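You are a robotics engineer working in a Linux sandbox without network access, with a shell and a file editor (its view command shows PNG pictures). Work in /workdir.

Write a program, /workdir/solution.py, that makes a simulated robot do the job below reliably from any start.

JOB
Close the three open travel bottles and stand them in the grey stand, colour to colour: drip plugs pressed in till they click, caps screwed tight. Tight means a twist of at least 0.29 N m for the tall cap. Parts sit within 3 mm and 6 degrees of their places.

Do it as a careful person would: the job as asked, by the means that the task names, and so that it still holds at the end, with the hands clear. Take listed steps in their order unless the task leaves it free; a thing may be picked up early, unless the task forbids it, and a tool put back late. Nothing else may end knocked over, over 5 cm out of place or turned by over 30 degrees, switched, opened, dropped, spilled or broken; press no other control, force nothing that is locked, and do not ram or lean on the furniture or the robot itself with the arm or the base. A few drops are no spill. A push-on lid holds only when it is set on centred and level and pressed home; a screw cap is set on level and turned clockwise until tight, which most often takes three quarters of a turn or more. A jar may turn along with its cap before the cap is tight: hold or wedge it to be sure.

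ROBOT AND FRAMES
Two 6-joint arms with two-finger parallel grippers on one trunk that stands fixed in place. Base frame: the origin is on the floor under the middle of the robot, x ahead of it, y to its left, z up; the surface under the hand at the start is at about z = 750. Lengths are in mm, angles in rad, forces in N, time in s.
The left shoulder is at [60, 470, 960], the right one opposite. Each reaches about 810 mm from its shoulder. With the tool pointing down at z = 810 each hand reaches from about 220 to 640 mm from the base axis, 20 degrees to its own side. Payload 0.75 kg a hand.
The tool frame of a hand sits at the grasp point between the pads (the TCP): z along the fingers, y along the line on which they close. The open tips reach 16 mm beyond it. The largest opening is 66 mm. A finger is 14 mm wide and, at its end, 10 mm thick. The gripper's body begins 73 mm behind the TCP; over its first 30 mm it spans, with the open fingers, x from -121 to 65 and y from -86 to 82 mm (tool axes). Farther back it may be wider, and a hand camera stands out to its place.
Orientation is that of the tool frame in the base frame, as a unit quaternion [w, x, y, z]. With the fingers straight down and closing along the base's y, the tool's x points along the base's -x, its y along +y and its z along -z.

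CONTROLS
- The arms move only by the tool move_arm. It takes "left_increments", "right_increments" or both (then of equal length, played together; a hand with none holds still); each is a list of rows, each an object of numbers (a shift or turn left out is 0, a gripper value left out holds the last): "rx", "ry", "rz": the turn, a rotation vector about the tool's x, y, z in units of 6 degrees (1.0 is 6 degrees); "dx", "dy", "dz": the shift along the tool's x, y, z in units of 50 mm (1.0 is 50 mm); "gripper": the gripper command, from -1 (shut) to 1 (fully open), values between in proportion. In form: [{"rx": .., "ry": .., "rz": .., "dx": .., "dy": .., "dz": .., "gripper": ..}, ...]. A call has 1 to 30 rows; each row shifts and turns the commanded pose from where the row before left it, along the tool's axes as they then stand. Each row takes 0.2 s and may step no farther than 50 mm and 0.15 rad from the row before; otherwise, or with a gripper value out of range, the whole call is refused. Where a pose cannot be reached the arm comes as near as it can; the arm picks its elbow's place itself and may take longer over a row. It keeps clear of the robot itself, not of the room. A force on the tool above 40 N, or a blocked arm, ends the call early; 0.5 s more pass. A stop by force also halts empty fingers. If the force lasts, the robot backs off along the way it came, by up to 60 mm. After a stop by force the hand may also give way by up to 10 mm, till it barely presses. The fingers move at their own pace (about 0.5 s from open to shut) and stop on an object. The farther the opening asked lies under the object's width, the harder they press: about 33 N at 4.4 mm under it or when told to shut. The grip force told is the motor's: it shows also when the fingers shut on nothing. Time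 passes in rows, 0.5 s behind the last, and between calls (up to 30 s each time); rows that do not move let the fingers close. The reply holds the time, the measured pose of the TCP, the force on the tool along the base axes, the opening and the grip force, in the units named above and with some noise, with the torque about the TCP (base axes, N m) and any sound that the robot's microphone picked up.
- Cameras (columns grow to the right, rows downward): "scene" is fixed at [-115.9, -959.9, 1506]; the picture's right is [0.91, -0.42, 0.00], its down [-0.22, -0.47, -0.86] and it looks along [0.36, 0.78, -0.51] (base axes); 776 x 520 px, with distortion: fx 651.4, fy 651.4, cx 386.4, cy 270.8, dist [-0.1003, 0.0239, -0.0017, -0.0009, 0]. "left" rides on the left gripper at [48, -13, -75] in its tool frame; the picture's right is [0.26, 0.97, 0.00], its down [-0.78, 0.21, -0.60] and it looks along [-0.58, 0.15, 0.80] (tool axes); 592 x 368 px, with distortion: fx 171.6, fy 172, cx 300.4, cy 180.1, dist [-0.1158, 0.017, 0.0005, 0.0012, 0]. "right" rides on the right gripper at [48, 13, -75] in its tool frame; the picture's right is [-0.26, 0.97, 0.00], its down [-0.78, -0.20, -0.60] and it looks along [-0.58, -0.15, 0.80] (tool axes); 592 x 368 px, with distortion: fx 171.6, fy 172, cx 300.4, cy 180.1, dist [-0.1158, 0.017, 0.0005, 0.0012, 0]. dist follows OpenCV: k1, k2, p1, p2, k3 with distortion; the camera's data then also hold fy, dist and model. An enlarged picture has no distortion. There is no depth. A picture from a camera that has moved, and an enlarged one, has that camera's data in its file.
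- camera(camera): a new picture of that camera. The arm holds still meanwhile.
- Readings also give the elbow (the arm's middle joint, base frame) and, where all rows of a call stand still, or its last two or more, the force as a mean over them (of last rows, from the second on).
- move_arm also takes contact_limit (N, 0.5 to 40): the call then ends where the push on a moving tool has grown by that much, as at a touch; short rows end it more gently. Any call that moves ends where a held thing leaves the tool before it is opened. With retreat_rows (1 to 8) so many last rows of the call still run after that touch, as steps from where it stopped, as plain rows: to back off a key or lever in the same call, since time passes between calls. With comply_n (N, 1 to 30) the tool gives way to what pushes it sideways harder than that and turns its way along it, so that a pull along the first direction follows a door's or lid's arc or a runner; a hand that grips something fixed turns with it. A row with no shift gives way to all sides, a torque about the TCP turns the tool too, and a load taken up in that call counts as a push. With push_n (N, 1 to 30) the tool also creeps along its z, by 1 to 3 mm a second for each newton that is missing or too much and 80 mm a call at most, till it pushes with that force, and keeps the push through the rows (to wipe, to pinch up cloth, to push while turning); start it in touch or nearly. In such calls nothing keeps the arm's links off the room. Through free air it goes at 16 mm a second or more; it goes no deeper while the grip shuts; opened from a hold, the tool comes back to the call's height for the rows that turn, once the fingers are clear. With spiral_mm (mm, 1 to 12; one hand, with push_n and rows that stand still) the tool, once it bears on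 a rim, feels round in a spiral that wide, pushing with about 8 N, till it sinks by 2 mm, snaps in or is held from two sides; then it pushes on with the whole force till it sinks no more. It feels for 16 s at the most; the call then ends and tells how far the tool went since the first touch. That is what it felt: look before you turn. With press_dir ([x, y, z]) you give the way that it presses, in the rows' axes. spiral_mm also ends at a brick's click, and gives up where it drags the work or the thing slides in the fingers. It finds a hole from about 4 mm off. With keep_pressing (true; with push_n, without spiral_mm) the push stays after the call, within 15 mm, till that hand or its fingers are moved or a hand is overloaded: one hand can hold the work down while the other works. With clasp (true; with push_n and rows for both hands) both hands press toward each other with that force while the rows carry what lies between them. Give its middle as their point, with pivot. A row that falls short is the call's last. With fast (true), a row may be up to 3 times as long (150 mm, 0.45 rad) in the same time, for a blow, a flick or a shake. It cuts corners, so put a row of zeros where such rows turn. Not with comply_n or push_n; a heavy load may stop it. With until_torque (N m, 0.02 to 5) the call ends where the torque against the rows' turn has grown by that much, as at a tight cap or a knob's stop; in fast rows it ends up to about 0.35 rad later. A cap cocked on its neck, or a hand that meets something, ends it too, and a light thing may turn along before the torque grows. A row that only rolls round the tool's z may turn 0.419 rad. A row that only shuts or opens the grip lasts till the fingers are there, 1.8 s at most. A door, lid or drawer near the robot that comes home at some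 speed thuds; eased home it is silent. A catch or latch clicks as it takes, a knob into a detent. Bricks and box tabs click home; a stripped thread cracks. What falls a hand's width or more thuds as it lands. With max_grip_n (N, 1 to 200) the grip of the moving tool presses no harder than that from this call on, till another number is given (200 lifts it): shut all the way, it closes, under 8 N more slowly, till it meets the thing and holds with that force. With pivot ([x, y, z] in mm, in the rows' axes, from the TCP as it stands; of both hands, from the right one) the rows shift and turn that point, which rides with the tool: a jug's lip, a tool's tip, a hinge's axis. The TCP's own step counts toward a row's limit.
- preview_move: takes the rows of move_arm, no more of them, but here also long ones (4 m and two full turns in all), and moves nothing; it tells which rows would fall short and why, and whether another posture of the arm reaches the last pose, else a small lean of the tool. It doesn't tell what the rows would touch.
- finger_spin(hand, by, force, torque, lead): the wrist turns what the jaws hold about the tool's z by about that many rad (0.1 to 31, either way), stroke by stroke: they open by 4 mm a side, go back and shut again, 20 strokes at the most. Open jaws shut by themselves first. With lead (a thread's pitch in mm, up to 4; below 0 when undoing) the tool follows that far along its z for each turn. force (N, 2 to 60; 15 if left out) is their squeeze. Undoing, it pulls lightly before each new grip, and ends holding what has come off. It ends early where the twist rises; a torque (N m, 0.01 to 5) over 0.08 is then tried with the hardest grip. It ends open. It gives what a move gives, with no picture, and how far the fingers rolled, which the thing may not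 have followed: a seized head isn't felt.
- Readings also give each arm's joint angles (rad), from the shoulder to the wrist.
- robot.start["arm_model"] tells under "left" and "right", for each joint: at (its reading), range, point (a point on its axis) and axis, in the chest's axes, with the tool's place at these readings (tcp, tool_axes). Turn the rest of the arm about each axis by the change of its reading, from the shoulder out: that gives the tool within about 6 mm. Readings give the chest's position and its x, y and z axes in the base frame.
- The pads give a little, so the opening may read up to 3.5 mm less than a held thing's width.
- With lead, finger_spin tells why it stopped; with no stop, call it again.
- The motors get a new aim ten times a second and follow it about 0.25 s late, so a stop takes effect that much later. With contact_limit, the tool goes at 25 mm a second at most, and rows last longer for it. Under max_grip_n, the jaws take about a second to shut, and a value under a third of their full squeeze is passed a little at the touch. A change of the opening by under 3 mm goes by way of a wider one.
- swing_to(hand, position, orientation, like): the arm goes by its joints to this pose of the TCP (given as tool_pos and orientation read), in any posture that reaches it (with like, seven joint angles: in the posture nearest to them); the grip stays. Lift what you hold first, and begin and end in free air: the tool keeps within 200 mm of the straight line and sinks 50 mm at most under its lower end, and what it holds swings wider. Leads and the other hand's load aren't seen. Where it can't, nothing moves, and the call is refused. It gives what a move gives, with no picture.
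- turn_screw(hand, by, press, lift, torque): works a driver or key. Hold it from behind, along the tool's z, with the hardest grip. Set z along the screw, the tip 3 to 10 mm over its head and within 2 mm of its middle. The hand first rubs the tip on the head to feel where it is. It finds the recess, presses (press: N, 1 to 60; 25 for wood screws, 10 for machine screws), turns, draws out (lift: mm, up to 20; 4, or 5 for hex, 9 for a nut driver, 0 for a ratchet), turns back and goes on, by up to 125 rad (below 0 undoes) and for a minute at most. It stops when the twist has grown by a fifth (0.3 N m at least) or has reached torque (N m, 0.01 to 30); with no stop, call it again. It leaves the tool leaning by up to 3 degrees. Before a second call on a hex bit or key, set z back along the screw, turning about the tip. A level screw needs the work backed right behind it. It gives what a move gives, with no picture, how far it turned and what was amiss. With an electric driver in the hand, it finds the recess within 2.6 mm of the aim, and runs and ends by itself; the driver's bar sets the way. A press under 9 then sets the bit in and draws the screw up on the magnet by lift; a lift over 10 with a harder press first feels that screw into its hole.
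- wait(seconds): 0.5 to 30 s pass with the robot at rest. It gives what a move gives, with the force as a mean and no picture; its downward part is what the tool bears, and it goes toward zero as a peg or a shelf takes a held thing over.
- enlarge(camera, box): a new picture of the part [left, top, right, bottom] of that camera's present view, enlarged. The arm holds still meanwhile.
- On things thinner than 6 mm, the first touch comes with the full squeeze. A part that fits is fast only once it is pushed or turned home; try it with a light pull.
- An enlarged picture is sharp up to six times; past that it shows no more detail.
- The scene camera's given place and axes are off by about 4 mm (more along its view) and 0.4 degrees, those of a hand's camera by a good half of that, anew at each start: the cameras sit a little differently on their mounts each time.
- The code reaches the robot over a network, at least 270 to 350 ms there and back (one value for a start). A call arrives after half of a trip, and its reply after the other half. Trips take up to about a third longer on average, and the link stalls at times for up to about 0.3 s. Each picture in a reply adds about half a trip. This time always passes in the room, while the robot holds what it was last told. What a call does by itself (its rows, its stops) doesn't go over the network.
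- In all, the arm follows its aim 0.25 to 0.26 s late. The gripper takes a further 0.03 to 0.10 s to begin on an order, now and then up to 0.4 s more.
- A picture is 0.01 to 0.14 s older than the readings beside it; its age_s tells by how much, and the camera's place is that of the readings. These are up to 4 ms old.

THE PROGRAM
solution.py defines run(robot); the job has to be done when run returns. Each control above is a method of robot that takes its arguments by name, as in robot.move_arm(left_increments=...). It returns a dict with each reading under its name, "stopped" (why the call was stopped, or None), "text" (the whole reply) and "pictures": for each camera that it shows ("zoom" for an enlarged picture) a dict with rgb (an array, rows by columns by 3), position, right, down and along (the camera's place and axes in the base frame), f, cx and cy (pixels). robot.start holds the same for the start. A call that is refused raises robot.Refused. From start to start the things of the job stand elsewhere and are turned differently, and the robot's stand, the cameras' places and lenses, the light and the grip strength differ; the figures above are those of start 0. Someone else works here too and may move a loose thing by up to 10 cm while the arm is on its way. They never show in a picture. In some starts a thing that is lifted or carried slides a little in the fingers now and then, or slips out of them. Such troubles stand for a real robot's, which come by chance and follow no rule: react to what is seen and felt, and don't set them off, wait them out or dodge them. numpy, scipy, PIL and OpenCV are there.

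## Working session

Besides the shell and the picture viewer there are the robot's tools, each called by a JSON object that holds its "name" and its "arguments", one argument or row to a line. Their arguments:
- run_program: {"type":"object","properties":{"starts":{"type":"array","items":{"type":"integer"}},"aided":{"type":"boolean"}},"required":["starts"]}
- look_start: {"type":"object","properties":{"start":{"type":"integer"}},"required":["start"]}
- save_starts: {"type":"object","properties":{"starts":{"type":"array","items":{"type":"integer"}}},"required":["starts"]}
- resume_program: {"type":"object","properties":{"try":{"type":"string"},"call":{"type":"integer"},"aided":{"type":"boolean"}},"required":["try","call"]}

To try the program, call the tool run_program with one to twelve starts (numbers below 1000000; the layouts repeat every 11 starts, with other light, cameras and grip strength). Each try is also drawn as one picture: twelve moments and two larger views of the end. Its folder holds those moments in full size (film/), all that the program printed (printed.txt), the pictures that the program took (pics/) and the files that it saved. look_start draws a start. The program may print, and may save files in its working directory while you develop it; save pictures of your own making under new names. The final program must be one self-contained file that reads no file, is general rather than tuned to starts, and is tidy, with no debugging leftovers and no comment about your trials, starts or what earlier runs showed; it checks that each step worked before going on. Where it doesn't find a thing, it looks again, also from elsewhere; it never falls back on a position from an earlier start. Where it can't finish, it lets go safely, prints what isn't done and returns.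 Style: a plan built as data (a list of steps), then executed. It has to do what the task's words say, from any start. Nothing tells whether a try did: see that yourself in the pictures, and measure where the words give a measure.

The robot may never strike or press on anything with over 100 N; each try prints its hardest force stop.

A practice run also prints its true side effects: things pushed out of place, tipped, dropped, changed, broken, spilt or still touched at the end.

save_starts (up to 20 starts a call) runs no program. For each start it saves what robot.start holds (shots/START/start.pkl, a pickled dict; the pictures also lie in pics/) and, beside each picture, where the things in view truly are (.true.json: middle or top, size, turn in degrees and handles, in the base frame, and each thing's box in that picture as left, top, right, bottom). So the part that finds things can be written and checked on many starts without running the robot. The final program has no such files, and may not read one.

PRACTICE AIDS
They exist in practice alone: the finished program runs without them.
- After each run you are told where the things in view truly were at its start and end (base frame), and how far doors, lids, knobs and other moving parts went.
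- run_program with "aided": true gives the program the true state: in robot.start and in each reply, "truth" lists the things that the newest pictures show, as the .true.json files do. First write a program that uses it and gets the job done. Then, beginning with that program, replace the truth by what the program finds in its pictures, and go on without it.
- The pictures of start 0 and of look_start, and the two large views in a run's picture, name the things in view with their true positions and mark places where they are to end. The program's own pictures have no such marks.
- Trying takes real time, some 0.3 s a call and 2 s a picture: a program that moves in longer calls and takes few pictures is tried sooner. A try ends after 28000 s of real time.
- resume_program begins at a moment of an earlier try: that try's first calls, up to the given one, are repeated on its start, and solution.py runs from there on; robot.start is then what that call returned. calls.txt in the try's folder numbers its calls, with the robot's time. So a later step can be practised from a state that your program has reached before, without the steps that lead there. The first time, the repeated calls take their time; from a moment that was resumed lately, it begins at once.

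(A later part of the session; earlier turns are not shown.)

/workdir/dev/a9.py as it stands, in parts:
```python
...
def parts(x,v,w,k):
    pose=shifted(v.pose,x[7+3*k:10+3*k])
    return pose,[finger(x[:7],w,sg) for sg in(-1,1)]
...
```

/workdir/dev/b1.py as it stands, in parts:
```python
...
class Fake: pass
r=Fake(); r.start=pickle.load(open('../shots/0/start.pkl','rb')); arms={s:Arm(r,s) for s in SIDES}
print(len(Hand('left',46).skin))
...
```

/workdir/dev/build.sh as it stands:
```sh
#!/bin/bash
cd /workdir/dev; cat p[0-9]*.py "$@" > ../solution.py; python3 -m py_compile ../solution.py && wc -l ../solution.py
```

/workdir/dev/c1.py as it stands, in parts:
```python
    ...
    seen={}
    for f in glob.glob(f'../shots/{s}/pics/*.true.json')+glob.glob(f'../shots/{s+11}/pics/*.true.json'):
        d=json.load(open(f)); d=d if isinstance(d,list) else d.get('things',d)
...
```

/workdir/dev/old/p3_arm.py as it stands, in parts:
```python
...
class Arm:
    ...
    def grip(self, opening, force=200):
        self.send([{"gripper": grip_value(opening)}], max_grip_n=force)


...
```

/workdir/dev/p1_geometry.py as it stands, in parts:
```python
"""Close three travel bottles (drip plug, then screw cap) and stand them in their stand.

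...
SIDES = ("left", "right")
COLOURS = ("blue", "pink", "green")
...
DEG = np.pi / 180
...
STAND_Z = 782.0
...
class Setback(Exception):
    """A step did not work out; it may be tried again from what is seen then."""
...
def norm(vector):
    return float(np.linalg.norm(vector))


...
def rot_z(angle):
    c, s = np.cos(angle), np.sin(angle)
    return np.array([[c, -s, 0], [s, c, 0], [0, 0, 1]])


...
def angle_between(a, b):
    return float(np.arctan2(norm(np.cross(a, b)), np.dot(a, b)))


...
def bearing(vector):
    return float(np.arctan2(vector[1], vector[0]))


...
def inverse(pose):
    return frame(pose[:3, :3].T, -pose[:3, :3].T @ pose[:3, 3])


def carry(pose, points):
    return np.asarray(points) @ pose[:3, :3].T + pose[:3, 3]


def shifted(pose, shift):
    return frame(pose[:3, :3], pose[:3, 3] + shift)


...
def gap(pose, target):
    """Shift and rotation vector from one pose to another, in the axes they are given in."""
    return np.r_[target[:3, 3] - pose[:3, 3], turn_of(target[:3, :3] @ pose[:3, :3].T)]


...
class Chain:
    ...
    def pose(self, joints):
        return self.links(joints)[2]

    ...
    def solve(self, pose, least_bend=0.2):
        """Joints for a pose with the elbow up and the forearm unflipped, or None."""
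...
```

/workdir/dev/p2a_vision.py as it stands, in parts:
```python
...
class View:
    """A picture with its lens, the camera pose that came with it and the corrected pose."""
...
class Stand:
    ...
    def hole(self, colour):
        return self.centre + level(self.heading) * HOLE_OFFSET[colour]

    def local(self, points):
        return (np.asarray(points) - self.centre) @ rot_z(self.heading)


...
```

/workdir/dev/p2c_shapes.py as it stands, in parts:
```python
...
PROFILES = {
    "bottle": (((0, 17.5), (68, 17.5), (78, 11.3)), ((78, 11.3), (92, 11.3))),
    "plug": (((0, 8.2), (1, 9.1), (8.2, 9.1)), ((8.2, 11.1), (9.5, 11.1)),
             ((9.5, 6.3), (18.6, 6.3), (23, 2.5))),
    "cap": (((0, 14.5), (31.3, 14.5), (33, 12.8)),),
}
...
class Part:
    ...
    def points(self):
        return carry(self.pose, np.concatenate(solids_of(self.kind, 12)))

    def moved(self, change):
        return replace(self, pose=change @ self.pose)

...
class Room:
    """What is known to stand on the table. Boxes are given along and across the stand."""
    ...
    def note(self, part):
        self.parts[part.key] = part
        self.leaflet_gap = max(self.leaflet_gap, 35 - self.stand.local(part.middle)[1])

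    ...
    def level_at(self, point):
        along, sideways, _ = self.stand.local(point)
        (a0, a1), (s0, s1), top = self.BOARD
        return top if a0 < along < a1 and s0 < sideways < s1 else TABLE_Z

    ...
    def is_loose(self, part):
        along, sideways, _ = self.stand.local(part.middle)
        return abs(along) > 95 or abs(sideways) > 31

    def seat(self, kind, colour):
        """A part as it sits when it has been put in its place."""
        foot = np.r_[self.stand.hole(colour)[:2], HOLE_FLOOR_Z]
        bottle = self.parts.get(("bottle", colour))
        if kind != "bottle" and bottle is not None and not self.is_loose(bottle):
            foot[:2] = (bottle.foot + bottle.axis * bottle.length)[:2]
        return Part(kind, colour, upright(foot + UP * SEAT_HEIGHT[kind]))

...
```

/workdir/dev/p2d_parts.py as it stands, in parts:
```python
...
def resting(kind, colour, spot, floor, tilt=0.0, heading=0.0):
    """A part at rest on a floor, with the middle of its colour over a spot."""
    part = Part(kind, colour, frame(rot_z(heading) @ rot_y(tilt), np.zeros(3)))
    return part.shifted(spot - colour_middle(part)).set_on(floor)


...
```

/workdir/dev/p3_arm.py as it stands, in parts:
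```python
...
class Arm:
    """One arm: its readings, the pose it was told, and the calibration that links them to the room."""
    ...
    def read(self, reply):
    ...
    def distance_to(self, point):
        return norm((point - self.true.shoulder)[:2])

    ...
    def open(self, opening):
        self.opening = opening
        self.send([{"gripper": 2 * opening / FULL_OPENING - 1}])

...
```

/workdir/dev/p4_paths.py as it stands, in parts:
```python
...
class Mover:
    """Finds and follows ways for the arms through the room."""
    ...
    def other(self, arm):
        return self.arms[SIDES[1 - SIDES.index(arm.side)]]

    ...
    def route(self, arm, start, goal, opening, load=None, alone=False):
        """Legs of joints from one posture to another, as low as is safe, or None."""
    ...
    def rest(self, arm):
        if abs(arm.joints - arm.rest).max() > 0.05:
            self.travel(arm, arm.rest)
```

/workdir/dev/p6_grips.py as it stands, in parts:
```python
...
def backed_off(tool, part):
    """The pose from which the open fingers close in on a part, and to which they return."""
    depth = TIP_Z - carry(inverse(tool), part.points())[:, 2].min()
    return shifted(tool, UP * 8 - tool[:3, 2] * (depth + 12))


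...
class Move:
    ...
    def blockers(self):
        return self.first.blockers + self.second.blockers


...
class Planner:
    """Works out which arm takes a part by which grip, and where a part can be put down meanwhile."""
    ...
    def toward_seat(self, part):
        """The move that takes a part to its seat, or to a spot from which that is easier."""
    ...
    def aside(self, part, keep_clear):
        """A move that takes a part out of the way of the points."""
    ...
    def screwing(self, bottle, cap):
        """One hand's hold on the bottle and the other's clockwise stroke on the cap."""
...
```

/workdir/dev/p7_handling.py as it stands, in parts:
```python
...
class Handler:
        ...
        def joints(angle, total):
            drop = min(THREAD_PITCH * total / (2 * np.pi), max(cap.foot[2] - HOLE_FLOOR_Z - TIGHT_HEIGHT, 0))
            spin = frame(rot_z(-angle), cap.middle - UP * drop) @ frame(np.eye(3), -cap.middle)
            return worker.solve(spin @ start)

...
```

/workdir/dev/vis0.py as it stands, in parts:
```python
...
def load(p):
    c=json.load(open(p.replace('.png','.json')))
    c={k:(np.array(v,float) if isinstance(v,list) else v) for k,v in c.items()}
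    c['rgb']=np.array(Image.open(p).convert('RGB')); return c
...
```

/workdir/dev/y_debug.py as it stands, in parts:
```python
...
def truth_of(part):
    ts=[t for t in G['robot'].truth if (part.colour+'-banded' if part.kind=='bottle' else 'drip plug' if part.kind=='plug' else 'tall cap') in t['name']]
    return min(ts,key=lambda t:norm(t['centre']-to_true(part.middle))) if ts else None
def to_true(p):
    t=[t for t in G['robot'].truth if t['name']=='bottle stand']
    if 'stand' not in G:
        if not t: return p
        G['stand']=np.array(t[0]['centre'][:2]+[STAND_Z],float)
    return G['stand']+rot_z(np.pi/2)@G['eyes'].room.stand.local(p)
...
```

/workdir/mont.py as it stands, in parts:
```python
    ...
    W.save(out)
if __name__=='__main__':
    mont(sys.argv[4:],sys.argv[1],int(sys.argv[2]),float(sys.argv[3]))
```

```bash
cd /workdir/dev; grep -h "tilt 117\|tilt 25\|tilt 90" ../runs/010_start*/printed.txt | grep " 0.[6-9]" | cut -c1-200; cat > d1.py <<'E'
exec(open('off.py').read())
class Fake: pass
def layout(s,rng=None):
    seen=[]
    for f in glob.glob(f'../shots/{s}/pics/*.true.json')+glob.glob(f'../shots/{s+11}/pics/*.true.json'):
        d=json.load(open(f)); d=d if isinstance(d,list) else d.get('things',d)
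        for t in d:
            if not any(u['name']==t['name'] and norm(np.subtract(u['centre'],t['centre']))<5 for u in seen): seen.append(t)
    st=[t for t in seen if t['name']=='bottle stand'][0]
    room=Room(Stand(np.array(st['centre'][:2]+[STAND_Z],float),np.pi/2)); room.surveyed=True
    for kind,name in (('bottle','banded'),('plug','drip plug'),('cap','tall cap')):
        ts=sorted([t for t in seen if name in t['name']],key=lambda t:t['name']+str(t['centre']))
        cols=list(COLOURS) if rng is None else list(rng.permutation(COLOURS))
        for t,c in zip(ts,cols):
            if kind=='bottle': c=t['name'].split('-')[0]
            az=(t['yaw']-90)*DEG if rng is None else rng.uniform(0,7)
            ctr=np.array(t['centre'],float); p=resting(kind,str(c),ctr,room.level_at(ctr),t['tilt']*DEG,az)
            p=p.shifted((ctr-(p.points().min(0)+p.points().max(0))/2)*[1,1,t['tilt'] not in(0,90,117)])
            room.note(p)
    return room
r=Fake(); r.start=pickle.load(open('../shots/0/start.pkl','rb'))
def desc(m):
    a,b=m.first,m.second
    return f"{a.arm.side[0]} g{a.grip.slant/DEG:.0f}{'f' if a.grip.pose[1,1]<0 else ''} lean{np.arccos(-a.tool[2,2])/DEG:.0f} c{a.cost:.1f}+{b.cost:.1f}"
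def sim(s,rng=None):
    room=layout(s,rng); arms={k:Arm(r,k) for k in SIDES}
    for a in arms.values(): a.joints=a.rest.copy()
    M=Mover(arms,room); P=Planner(M); out=[]
    def do(m):
        a=m.first.arm; M.other(a).joints=M.other(a).rest
        q=a.solve(backed_off(m.first.tool,m.first.part))
        if M.route(a,a.joints,q,max(a.width,m.first.grip.opening)) is None: out.append('NOROUTE')
        a.width=m.first.grip.opening; room.note(m.second.part); a.joints=a.solve(backed_off(m.second.tool,m.second.part))
    def mk(plan,depth=0):
        for _ in range(4):
            m=plan()
            if not m.blockers: return m
            if depth>1: break
            key,kc=m.blockers[0].key,np.r_[m.first.points,m.second.points]
            sh=mk(lambda:P.aside(room.parts[key],kc),depth+1); out.append(f'ASIDE {key} {desc(sh)}'); do(sh)
        raise Setback('stay')
    holder=max(arms.values(),key=lambda a:a.distance_to(room.stand.centre))
    for c in sorted(COLOURS,key=lambda c:-holder.distance_to(room.stand.hole(c))):
        try:
            for kind in PROFILES:
                for _ in range(4):
                    t0=time.process_time(); m=mk(lambda:P.toward_seat(room.parts[kind,c])); do(m)
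                    out.append(f"{kind[0]}{'*' if m.first.part.tilt>1 else ''}: {desc(m)}"+(f' STOP t{m.second.part.tilt/DEG:.0f}' if room.is_loose(m.second.part) else '')+f' {time.process_time()-t0:.0f}s')
                    if not room.is_loose(m.second.part): break
            t0=time.process_time(); m=mk(lambda:P.screwing(room.parts['bottle',c],room.parts['cap',c])); h,w=m.first.arm,m.second.arm
            w.joints=w.rest; ok=M.route(h,h.joints,h.solve(m.first.above),50) is not None; h.joints=h.solve(m.first.tool); h.width=34
            ok2=M.route(w,w.joints,w.solve(m.second.above),50) is not None
            out.append(f"SCREW {desc(m)} hd{bearing(m.first.tool[:3,2])/DEG:.0f} q5 {h.joints[4]:.2f} w{m.second.grip.slant/DEG:.0f} sw{m.sweep/DEG:.0f} {'' if ok and ok2 else 'NOROUTE'} {time.process_time()-t0:.0f}s"); h.joints=h.rest; w.joints=w.rest
        except Setback as e: out.append(f'FAIL {e}')
        print(s,c,' | '.join(out),flush=True); out.clear()
if __name__=='__main__':
    for s in eval(sys.argv[1]): sim(s,None if len(sys.argv)<3 else np.random.default_rng(int(sys.argv[2])+s))
E
(python3 d1.py "range(0,11,2)" > o1.txt 2>&1 &  python3 d1.py "range(1,11,2)" > o2.txt 2>&1; wait); cat o1.txt o2.txt
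```

```text
  rec [ 319.9 -260.7  765. ] 0.95 n=3 the green cap at [ 321.3 -258.9  761.7] tilt 91 az 88 | err [ 1.4 -0.2 -2.3] tilt 90 yaw -2 1.4s
  rec [333.6  17.5 765. ] 0.96 n=2 the blue plug at [332.1  16.  758.1] tilt 116 az -180 | err [ 0.5  0.5 -0.9] tilt 117 yaw -156 1.2s
  rec [615.9  91.3 765. ] 0.93 n=3 the pink plug at [620.4  94.3 761.3] tilt 24 az 14 | err [ 1.5  1.  -2.7] tilt 25 yaw 50 1.3s
0 green b: l g15 lean15 c0.0+0.0 3s | p: r g15 lean15 c0.0+0.7 4s | c: r g0 lean0 c0.0+0.0 2s | SCREW l g74 lean74 c0.0+0.3 hd-60 q5 -0.74 w20 sw90  4s
0 pink b: l g15 lean15 c0.0+0.0 2s | p: l g15 lean15 c0.0+0.7 4s | c*: r g60f lean30 c0.7+0.3 1s | SCREW l g74 lean74 c0.0+0.6 hd-60 q5 -0.89 w10 sw60  1s
0 blue b: l g45 lean45 c0.2+0.4 2s | p: r g15 lean10 c0.0+0.7 4s | c: l g0 lean0 c0.0+0.0 2s | SCREW l g74 lean74 c0.3+0.2 hd-90 q5 -1.06 w20 sw75  1s
2 green b: r g30 lean30 c0.0+0.2 2s | p: r g15 lean15 c0.0+0.7 3s | c: l g30 lean30 c0.4+0.6 2s | SCREW l g74 lean74 c0.2+0.4 hd-60 q5 -0.54 w20 sw90  1s
2 pink b: l g30 lean30 c0.1+0.0 2s | p: r g0 lean0 c0.0+0.7 2s | c: r g15f lean15 c0.1+0.1 1s | SCREW l g74 lean74 c0.1+0.6 hd-45 q5 -0.72 w10 sw60  1s
2 blue b: l g15 lean15 c0.0+0.0 2s | p: r g15 lean15 c0.1+0.7 4s | c: l g30 lean16 c0.0+0.0 2s | SCREW l g74 lean74 c0.1+0.2 hd-75 q5 -0.87 w20 sw60  1s
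4 green b: l g72 lean72 c0.3+0.9 1s | p: l g52 lean52 c1.0+1.3 2s | c: r g30 lean30 c0.0+0.1 2s | SCREW l g74 lean74 c0.7+0.4 hd-60 q5 -0.28 w20 sw90  1s
4 pink b: r g45 lean45 c0.2+0.4 2s | p: r g15 lean15 c0.0+0.7 3s | c*: l g75 lean21 c0.2+0.3 2s | SCREW l g74 lean74 c0.0+0.6 hd-60 q5 -0.48 w10 sw60  1s
4 blue b: l g30 lean30 c0.2+0.0 2s | p: r g15 lean15 c0.0+0.7 3s | c*: r g45 lean45 c0.5+0.4 1s | SCREW l g74 lean74 c0.4+0.2 hd-90 q5 -0.87 w20 sw75  1s
6 blue b: l g30 lean30 c0.5+0.3 1s | p: l g0 lean0 c0.0+0.7 2s | c: l g0 lean0 c0.0+0.0 1s | SCREW r g74 lean74 c0.7+0.1 hd60 q5 -0.28 w20 sw90  1s
6 pink b: l g0 lean0 c0.0+0.0 1s | p: l g15 lean15 c0.0+0.7 2s | c: r g45 lean45 c0.4+0.0 1s | SCREW r g74 lean74 c0.0+0.1 hd60 q5 -0.48 w10 sw60  1s
6 green b: l g0 lean0 c0.0+0.0 2s | p: r g30 lean53 c0.7+0.7 2s | c: r g30 lean30 c0.1+0.0 1s | SCREW r g74 lean74 c0.1+0.0 hd75 q5 -0.70 w10 sw60  1s
8 green b: l g30f lean30 c0.0+0.4 1s | p: r g15 lean15 c0.0+0.7 2s | c: l g30 lean30 c0.0+0.0 2s | SCREW r g74 lean74 c0.4+0.1 hd90 q5 -1.08 w30 sw75  1s
8 pink b: r g30 lean30 c0.0+0.6 1s | p: r g15 lean15 c0.0+0.7 2s | c: l g15 lean15 c0.0+0.0 1s | SCREW l g74 lean74 c0.0+0.2 hd-60 q5 -0.81 w20 sw45  1s
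8 blue b: l g0 lean0 c0.0+0.0 1s | p: l g30 lean30 c0.1+0.7 2s | c: r g15 lean15 c0.1+0.4 1s | SCREW l g74 lean74 c0.7+0.5 hd-120 q5 1.38 w20 sw90  1s
10 blue b: r g55 lean55 c0.5+1.2 1s | p*: r g105f lean12 c0.0+0.1 STOP t117 4s | p*: r g90 lean27 c0.3+0.4 1s | c: l g0 lean0 c0.0+0.0 1s | SCREW r g74 lean74 c0.7+0.1 hd60 q5 -0.28 w20 sw90  1s
10 pink b: l g0 lean0 c0.0+0.0 1s | p*: r g81f lean36 c0.3+1.4 2s | c: l g15 lean15 c0.0+0.0 1s | SCREW r g74 lean74 c0.0+0.1 hd60 q5 -0.48 w10 sw60  1s
10 green b: l g15 lean15 c0.2+0.3 1s | p: l g0 lean0 c0.0+0.7 2s | c: l g15f lean15 c0.3+0.1 1s | SCREW r g74 lean74 c0.1+0.0 hd75 q5 -0.70 w10 sw60  1s
1 green b: r g15 lean15 c0.0+0.0 2s | p: r g15 lean15 c0.0+0.7 3s | c: r g30 lean30 c0.1+0.2 1s | SCREW l g74 lean74 c0.3+0.4 hd-60 q5 -0.38 w20 sw90  3s
1 pink b: r g0 lean0 c0.0+0.0 2s | p*: r g90 lean27 c0.2+0.6 3s | c: r g30 lean30 c0.0+0.1 2s | SCREW l g74 lean74 c0.0+0.6 hd-60 q5 -0.56 w10 sw60  1s
1 blue b: l g15 lean15 c0.0+0.2 1s | p: r g15 lean15 c0.0+0.7 3s | c: r g0 lean0 c0.0+0.0 1s | SCREW l g74 lean74 c0.1+0.2 hd-75 q5 -0.76 w10 sw60  1s
3 green b: l g30 lean30 c0.0+0.4 2s | p: r g0 lean0 c0.0+0.7 3s | c: r g15 lean15 c0.0+0.0 2s | SCREW l g74 lean74 c0.3+0.6 hd-30 q5 -0.75 w20 sw90  1s
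3 pink b: l g30 lean30 c0.1+0.0 2s | p*: r g90 lean27 c0.1+0.6 3s | c: r g15 lean15 c0.3+0.0 2s | SCREW l g74 lean74 c0.3+0.6 hd-60 q5 -0.69 w10 sw60  1s
3 blue b: l g30 lean30 c0.0+0.0 1s | p*: l g81 lean36 c0.3+0.7 3s | c: l g15 lean8 c0.1+0.0 1s | SCREW l g74 lean74 c0.1+0.2 hd-75 q5 -0.87 w20 sw60  1s
5 blue b: l g0 lean0 c0.0+0.0 1s | p: l g0 lean0 c0.0+0.7 2s | c: r g45 lean45 c0.4+0.0 1s | SCREW r g74 lean74 c0.0+0.1 hd60 q5 -0.45 w20 sw90  1s
5 pink b: l g30 lean30 c0.0+0.3 2s | p: l g15 lean15 c0.0+0.7 3s | c: l g15 lean15 c0.1+0.0 2s | SCREW r g74 lean74 c0.0+0.1 hd60 q5 -0.62 w10 sw60  1s
5 green b: l g0 lean0 c0.0+0.1 2s | p: r g30 lean30 c0.1+0.7 3s | c*: l g135 lean46 c0.5+0.5 STOP t90 9s | c*: l g75f lean15 c0.3+0.5 1s | SCREW r g74 lean74 c0.1+0.0 hd75 q5 -0.81 w10 sw60  1s
7 green b: r g30 lean30 c0.0+0.1 1s | p: l g52 lean27 c0.4+0.9 2s | c: r g30 lean30 c0.5+0.0 1s | SCREW l g74 lean74 c0.0+0.3 hd-60 q5 -0.45 w10 sw60  1s
7 pink b: l g72 lean72 c1.0+0.0 1s | p: r g15 lean15 c1.4+0.7 2s | c: r g15 lean15 c0.0+0.0 1s | SCREW l g74 lean74 c0.0+0.5 hd-60 q5 -0.62 w10 sw45  1s
7 blue b: r g15f lean15 c0.0+0.9 2s | p*: l g62f lean55 c0.0+1.1 2s | c: r g15 lean15 c0.1+0.2 1s | SCREW l g74 lean74 c0.4+0.4 hd-90 q5 -0.96 w20 sw60  1s
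9 blue b: l g15 lean15 c0.2+0.0 1s | p*: r g81f lean36 c0.7+1.4 2s | c: l g0 lean0 c0.0+0.0 1s | SCREW r g74 lean74 c0.0+0.0 hd60 q5 -0.60 w20 sw90  1s
9 pink b: l g0 lean0 c0.0+0.0 2s | p: l g15 lean15 c0.0+0.7 2s | c: r g15 lean15 c0.0+0.2 1s | SCREW r g74 lean74 c0.0+0.0 hd60 q5 -0.75 w10 sw60  1s
9 green b: l g15f lean15 c0.1+0.8 1s | p: r g42 lean42 c0.2+1.0 2s | c: r g30 lean30 c0.0+0.0 1s | SCREW r g74 lean74 c0.3+0.3 hd90 q5 -1.00 w20 sw75  1s
```

```bash
cd /workdir/dev; cat > y_debug.py <<'E'


import pickle, time, traceback, functools, builtins
np.set_printoptions(suppress=True,precision=1,linewidth=250)
LOG=[]; G={}; _F=open('debug.txt','w')
def dbg(*a): builtins.print(f"[{G['robot'].n} {G['robot'].t:.0f}]",*a,file=_F,flush=True)
def print(*a): builtins.print(*a); dbg('PRINT',*a)
_init=View.__init__
def _vi(self,picture):
    _init(self,picture); self.raw=picture['rgb']; self.call=G['robot'].n
View.__init__=_vi
def pack(view):
    return dict(jpg=cv2.imencode('.jpg',np.ascontiguousarray(view.raw),[1,95,cv2.IMWRITE_JPEG_SAMPLING_FACTOR,cv2.IMWRITE_JPEG_SAMPLING_FACTOR_444])[1],focal=view.focal,middle=view.middle,dist=view.dist,told=view.told,pose=view.pose,tool=view.tool,call=view.call)
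def packs(sights): return [dict(view=pack(s.view),covers=s.covers,drift=s.drift) for s in sights]
def save(): pickle.dump(LOG,open('log.pkl','wb'))
class Spy:
    def __init__(s,r): s.r=r; s.start=r.start; s.Refused=r.Refused; s.n=0; s.t=0; s.truth=r.start.get('truth',[])
    def note(s,r):
        s.t=r.get('time',s.t)
        if r.get('pictures') and r.get('truth'): s.truth=r['truth']; to_true(np.zeros(3))
        if r.get('heard') or r.get('stopped'): dbg('   >>',r.get('heard') or '',r.get('stopped') or '')
    def __getattr__(s,k):
        f=getattr(s.r,k)
        def g(**kw):
            s.n+=1; r=f(**kw); s.note(r); return r
        return g
def truth_of(part):
    ts=[t for t in G['robot'].truth if (part.colour+'-banded' if part.kind=='bottle' else 'drip plug' if part.kind=='plug' else 'tall cap') in t['name']]
    return min(ts,key=lambda t:norm(t['centre']-to_true(part.middle))) if ts else None
def to_true(p):
    t=[t for t in G['robot'].truth if t['name']=='bottle stand']
    if t and 'stand' not in G: G['stand']=np.array(t[0]['centre'][:2]+[STAND_Z],float)
    if 'stand' not in G or G.get('job') is None or G['job'].room is None: return p
    return G['stand']+rot_z(np.pi/2)@G['job'].room.stand.local(p)
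def versus(part):
    t=truth_of(part); s=f'{part} at {part.middle} tilt {part.tilt/DEG:.1f} az {bearing(part.axis)/DEG:.0f}'
    return s if t is None else s+f" | err {to_true(part.middle)-t['centre']} tilt {t['tilt']} yaw {t['yaw']:.0f}"
def pk(p): return None if p is None else (p.kind,p.colour,p.pose)
def around(owner,name):
    def deco(f):
        old=getattr(owner,name); setattr(owner,name,lambda *a,**k:f(old,*a,**k))
    return deco
_rec=recognise
def recognise(kinds,colour,spot,floor,sights):
    part,score=_rec(kinds,colour,spot,floor,sights)
    dbg(f'  rec {spot} {score:.2f} n={len(sights)}',versus(part))
    LOG.append(dict(tag='rec',kinds=kinds,colour=colour,spot=spot,floor=floor,sights=packs(sights),pose=part.pose,kind=part.kind,score=score,truth=truth_of(part),mid=to_true(part.middle)))
    return part,score
@around(Eyes,'overview')
def _(old,self):
    o=old(self); LOG.append(dict(tag='overview',sights=packs([s for s,a in o]),stand=(self.room.stand.centre,self.room.stand.heading),parts=[pk(p) for p in self.room.parts.values()])); return o
@around(Eyes,'search')
def _(old,self,wanted):
    wanted=list(wanted); dbg('SEARCH',wanted if len(wanted)<9 else 'all'); old(self,wanted)
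    for k in wanted: dbg('   found',versus(self.room.parts[k]) if k in self.room.parts else f'NOT {k}')
@around(Eyes,'calibrate')
def _(old,self,arm):
    old(self,arm)
    dbg(arm.side,'n',len(arm.sightings),'zero',arm.true.zero*1000,'mount',gap(arm.told_mount,arm.mount)[:3],'err',np.array([norm(carry(arm.true.pose(j)@arm.mount@inverse(p),c)-c) for j,p,c,w in arm.sightings]))
@around(Eyes,'fit_from')
def _(old,self,arm,part,*a,**k):
    seen,sight=old(self,arm,part,*a,**k)
    dbg(f'  fit {arm.side[0]} {sight.share:.2f}',f'NONE {versus(part)}' if seen is None else f'd {seen.middle-part.middle} {versus(seen)}')
    LOG.append(dict(tag='fit',side=arm.side,sight=packs([sight])[0],prior=pk(part),seen=pk(seen),share=sight.share,truth=truth_of(seen or part),mid=to_true((seen or part).middle),width=arm.width))
    return seen,sight
_fp=fit_part
def fit_part(part,sights,*a,**k):
    r=_fp(part,sights,*a,**k); G.setdefault('fits',[]).append(sights[0].share); G['sight']=sights[0]; return r
@around(Eyes,'check_load')
def _(old,self,arm):
    before=arm.load; G['fits']=[]; old(self,arm); v=G['sight'].view
    dbg(f'  load {max(G["fits"]):.2f}/{len(G["fits"])} dfoot {arm.load.foot-before.foot} dtilt {angle_between(arm.load.axis,before.axis)/DEG:.1f} w {arm.width}',versus(arm.load.moved(v.tool)))
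    LOG.append(dict(tag='load',side=arm.side,sight=packs([G['sight']])[0],prior=pk(before.moved(v.tool)),seen=pk(arm.load.moved(v.tool)),share=max(G['fits']),truth=truth_of(arm.load.moved(v.tool)),mid=to_true(arm.load.moved(v.tool).middle),width=arm.width))
@around(Eyes,'find_seat')
def _(old,self,arm,seat):
    s=old(self,arm,seat); dbg('  seat',s.foot,'d',s.foot-seat.foot); return s
@around(Arm,'follow')
def _(old,self,path,learn=0.7,push=0.0):
    try: return old(self,path,learn,push)
    finally:
        e=gap(self.true.pose(path[-1]),self.pose); r=self.reply; o='left' if self.side=='right' else 'right'
        LOG.append(dict(tag='follow',side=self.side,call=G['robot'].n,target=path[-1],joints=self.joints,way=self.way,trim=self.trim,n=len(path),learn=learn,push=push,err=e))
        if G.get('verbose'): dbg(f'      go {self.side[0]} n{len(path)} z {self.pose[2,3]:.1f} e {e[:3]} {e[3:]/DEG} F {self.force}'+(f' push {push} M {self.moment[2]:.2f} other {r[o+"_moment"][2]:.2f} Fo {r[o+"_wrist_force"]}' if push else ''))
@around(Arm,'shut')
def _(old,self):
    old(self); dbg('    shut',self.side[0],self.width,self.reply[self.side+'_gripper_force'])
for _n in ('close_in','sink','press','screw','let_go','put_down'):
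    @around(Handler,_n)
    def _(old,self,*a,_n=_n):
        v=G.get('verbose'); G['verbose']=True; dbg('  ',_n)
        try:
            r=old(self,*a)
            if _n in('sink','press','screw'): dbg('  ',_n,'->',r/DEG if _n=='screw' else r)
            return r
        finally: G['verbose']=v
for _n in ('toward_seat','aside','screwing'):
    @around(Planner,_n)
    def _(old,self,*a,_n=_n):
        m=old(self,*a); f,s=m.first,m.second
        dbg(f"PLAN {_n} {f.part} {f.arm.side} g{f.grip.slant/DEG:.0f}{'f' if f.grip.pose[1,1]<0 else ''} lean {np.arccos(-f.tool[2,2])/DEG:.0f} hd {bearing(f.tool[:3,2])/DEG:.0f} c {f.cost:.1f}+{s.cost:.1f} to {s.part.foot} g{s.grip.slant/DEG:.0f} sweep {m.sweep/DEG:.0f}",[str(b) for b in m.blockers]); return m
@around(Job,'attempt')
def _(old,self,step):
    G['job']=self; dbg('STEP',step); r=old(self,step); save(); return r
_run=run
def run(robot):
    robot=G['robot']=Spy(robot)
    try: _run(robot)
    except Exception: print(traceback.format_exc())
    finally: save()
E
./build.sh y_debug.py
```

```text
2278 ../solution.py
```

{"name": "run_program", "arguments": {
  "starts": [0,1,5],
  "aided": true
}}

```text
start 0: the program ran to its end; ended at 1769 s after 1124 calls; force stops 0; side effects: none; picture: runs/011_start0/film.png
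truly, at the start (base frame, mm): blue-banded bottle middle [559.0, -31.0, 796.0], turned 63.0 degrees; pink-banded bottle middle [459.0, 182.0, 802.0], turned 126.0 degrees; green-banded bottle middle [384.0, 176.0, 802.0], turned 137.0 degrees; drip plug middle [404.0, -187.0, 768.0], turned 160.0 degrees; tall cap middle [284.0, 272.0, 766.0], turned -178.0 degrees; drip plug middle [480.0, -15.0, 767.0], turned 162.0 degrees; tall cap middle [434.0, -137.0, 772.0], turned 139.0 degrees; drip plug middle [449.0, 99.0, 767.0], turned -168.0 degrees; tall cap middle [318.0, -265.0, 764.0], turned -2.0 degrees; bottle stand middle [348.0, -11.0, 769.0], turned -90.0 degrees; bottle board middle [383.0, -21.0, 758.0], turned -90.0 degrees
truly, at the end (base frame, mm): blue-banded bottle middle [350.0, 48.0, 808.0], turned -58.0 degrees; pink-banded bottle middle [348.0, -13.0, 808.0], turned 96.0 degrees; green-banded bottle middle [349.0, -72.0, 808.0], turned 123.0 degrees; drip plug middle [350.0, 48.0, 858.0], turned 178.0 degrees; tall cap middle [471.0, 136.0, 770.0], turned 128.0 degrees; tall cap middle [348.0, -13.0, 856.0], turned 110.0 degrees; drip plug middle [349.0, -72.0, 858.0], turned 153.0 degrees; bottle brush middle [378.0, -545.0, 812.0], turned -90.0 degrees; washed cap middle [311.0, -485.0, 767.0], turned -90.0 degrees; short peg middle [418.0, -500.0, 780.0], turned -90.0 degrees; washed cap middle [311.0, -545.0, 767.0], turned -90.0 degrees; lens box middle [308.0, 485.0, 759.0], turned -86.0 degrees; long peg middle [493.0, -485.0, 795.0], turned -90.0 degrees; long peg middle [493.0, -545.0, 795.0], turned -90.0 degrees; short peg middle [418.0, -590.0, 780.0], turned -90.0 degrees; peg board middle [403.0, -545.0, 764.0], turned -90.0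 degrees
Setback while trying to press the green drip plug in till it clicks: the green plug is not where it was
Setback while trying to set the green cap on its bottle: the green cap is not where it was
Setback while trying to set the green cap on its bottle: the green cap is not in sight
Setback while trying to set the green cap on its bottle: the green cap is not in sight
Setback while trying to set the green cap on its bottle: the green cap is not in sight
Setback while trying to set the green cap on its bottle: the green cap is not in sight
Setback while trying to set the blue cap on its bottle: the blue cap keeps catching on the rim
Setback while trying to set the blue cap on its bottle: the blue cap is not where it was
Setback while trying to set the blue cap on its bottle: the blue cap does not sit in its place
Setback while trying to set the blue cap on its bottle: the blue cap is not where it was
Setback while trying to set the blue cap on its bottle: the blue cap does not sit in its place
Not done: set the green cap on its bottle
Not done: screw the green cap tight
Not done: set the blue cap on its bottle
Not done: screw the blue cap tight

start 1: the program ran to its end; ended at 1611 s after 997 calls; force stops 0; side effects: none; picture: runs/011_start1/film.png
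truly, at the start (base frame, mm): blue-banded bottle middle [399.0, 142.0, 796.0], turned 174.0 degrees; pink-banded bottle middle [437.0, -260.0, 802.0], turned -65.0 degrees; green-banded bottle middle [546.0, -169.0, 802.0], turned -29.0 degrees; drip plug middle [447.0, -360.0, 759.0], turned -141.0 degrees; tall cap middle [589.0, -53.0, 766.0], turned -98.0 degrees; drip plug middle [458.0, -42.0, 767.0], turned 66.0 degrees; tall cap middle [313.0, -300.0, 772.0], turned 130.0 degrees; drip plug middle [330.0, -152.0, 767.0], turned -41.0 degrees; tall cap middle [455.0, 64.0, 772.0], turned -22.0 degrees; bottle stand middle [398.0, -111.0, 769.0], turned -90.0 degrees; bottle board middle [433.0, -121.0, 758.0], turned -90.0 degrees; lens box middle [358.0, 385.0, 759.0], turned -86.0 degrees; wipes box middle [463.0, 380.0, 758.0], turned -95.0 degrees
truly, at the end (base frame, mm): blue-banded bottle middle [397.0, -50.0, 808.0], turned 151.0 degrees; pink-banded bottle middle [397.0, -109.0, 808.0], turned -43.0 degrees; green-banded bottle middle [398.0, -170.0, 808.0], turned -59.0 degrees; tall cap middle [397.0, -50.0, 856.0], turned -138.0 degrees; tall cap middle [397.0, -109.0, 856.0], turned 52.0 degrees; tall cap middle [398.0, -170.0, 856.0], turned -158.0 degrees; bottle brush middle [428.0, -645.0, 812.0], turned -90.0 degrees; lens box middle [358.0, 385.0, 759.0], turned -86.0 degrees; washed cap middle [361.0, -585.0, 767.0], turned -90.0 degrees; wipes box middle [463.0, 380.0, 758.0], turned -95.0 degrees; washed cap middle [361.0, -645.0, 767.0], turned -90.0 degrees; long peg middle [543.0, -585.0, 795.0], turned -90.0 degrees; peg board middle [453.0, -645.0, 764.0], turned -90.0 degrees; washed cap middle [361.0, -705.0, 767.0],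 turned -90.0 degrees; bottle stand middle [398.0, -109.0, 769.0], turned -90.0 degrees
Setback while trying to screw the green cap tight: the green cap does not sit square
Setback while trying to screw the green cap tight: the green bottle has been moved
Setback while trying to stand the pink bottle in its hole: the left arm has no clear way
Setback while trying to set the pink cap on its bottle: the pink cap keeps catching on the rim
Setback while trying to press the blue drip plug in till it clicks: the fingers did not close on the blue plug
Setback while trying to press the blue drip plug in till it clicks: the fingers did not close on the blue plug
Setback while trying to press the blue drip plug in till it clicks: the fingers did not close on the blue plug
Setback while trying to press the blue drip plug in till it clicks: the fingers did not close on the blue plug
All three bottles are closed and stand in their holes.

start 5: the program ran to its end; ended at 1358 s after 804 calls; force stops 0; side effects: none; picture: runs/011_start5/film.png
truly, at the start (base frame, mm): blue-banded bottle middle [327.0, 251.0, 802.0], turned -156.0 degrees; pink-banded bottle middle [615.0, 145.0, 796.0], turned 13.0 degrees; green-banded bottle middle [339.0, 349.0, 796.0], turned -149.0 degrees; drip plug middle [330.0, 129.0, 767.0], turned -94.0 degrees; tall cap middle [594.0, 40.0, 764.0], turned 88.0 degrees; drip plug middle [328.0, -25.0, 767.0], turned 60.0 degrees; tall cap middle [501.0, 97.0, 772.0], turned 65.0 degrees; drip plug middle [458.0, 4.0, 767.0], turned -23.0 degrees; tall cap middle [495.0, -72.0, 772.0], turned 55.0 degrees; bottle stand middle [398.0, 89.0, 769.0], turned -90.0 degrees; bottle board middle [433.0, 79.0, 758.0], turned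 -90.0 degrees; wipes box middle [463.0, 580.0, 758.0], turned -95.0 degrees; lens box middle [358.0, 585.0, 759.0], turned -86.0 degrees; bottle leaflet middle [775.0, 190.0, 883.0], turned -94.0 degrees
truly, at the end (base frame, mm): blue-banded bottle middle [398.0, 148.0, 808.0], turned -155.0 degrees; pink-banded bottle middle [419.0, 98.0, 814.0], turned 91.0 degrees; green-banded bottle middle [400.0, 28.0, 808.0], turned -179.0 degrees; drip plug middle [398.0, 148.0, 858.0], turned -123.0 degrees; tall cap middle [470.0, 235.0, 770.0], turned -73.0 degrees; tall cap middle [501.0, 97.0, 772.0], turned 65.0 degrees; tall cap middle [400.0, 28.0, 860.0], turned 71.0 degrees; bottle brush middle [428.0, -445.0, 812.0], turned -90.0 degrees; washed cap middle [361.0, -445.0, 767.0], turned -90.0 degrees; washed cap middle [361.0, -505.0, 767.0], turned -90.0 degrees; washed cap middle [361.0, -385.0, 767.0], turned -90.0 degrees; short peg middle [468.0, -490.0, 780.0], turned -90.0 degrees; short peg middle [468.0, -400.0, 780.0], turned -90.0 degrees; peg board middle [453.0, -445.0, 764.0], turned -90.0 degrees; lens box middle [358.0, 585.0, 759.0], turned -86.0 degrees; long peg middle [543.0, -445.0, 795.0], turned -90.0 degrees
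Setback while trying to set the blue cap on its bottle: the left arm found no way: it found no way there; nothing moved
Setback while trying to set the blue cap on its bottle: the left arm found no way: it found no way there; nothing moved
Setback while trying to set the blue cap on its bottle: the left arm found no way: it found no way there; nothing moved
Setback while trying to set the blue cap on its bottle: the left arm found no way: it found no way there; nothing moved
Setback while trying to set the blue cap on its bottle: the left arm found no way: it found no way there; nothing moved
Setback while trying to press the pink drip plug in till it clicks: the pink plug is not where it was
Setback while trying to press the pink drip plug in till it clicks: the pink plug did not click
Setback while trying to press the pink drip plug in till it clicks: the pink plug is not where it was
Setback while trying to press the pink drip plug in till it clicks: the pink plug is not in sight
Setback while trying to press the pink drip plug in till it clicks: the pink plug is not in sight
Setback while trying to screw the green cap tight: the green bottle has been moved
Setback while trying to screw the green cap tight: the green cap does not sit in its place
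Setback while trying to screw the green cap tight: the green cap does not sit in its place
Setback while trying to screw the green cap tight: the green cap does not sit in its place
Setback while trying to screw the green cap tight: the green cap does not sit in its place
Not done: set the blue cap on its bottle
Not done: screw the blue cap tight
Not done: press the pink drip plug in till it clicks
Not done: set the pink cap on its bottle
Not done: screw the pink cap tight
Not done: screw the green cap tight
```

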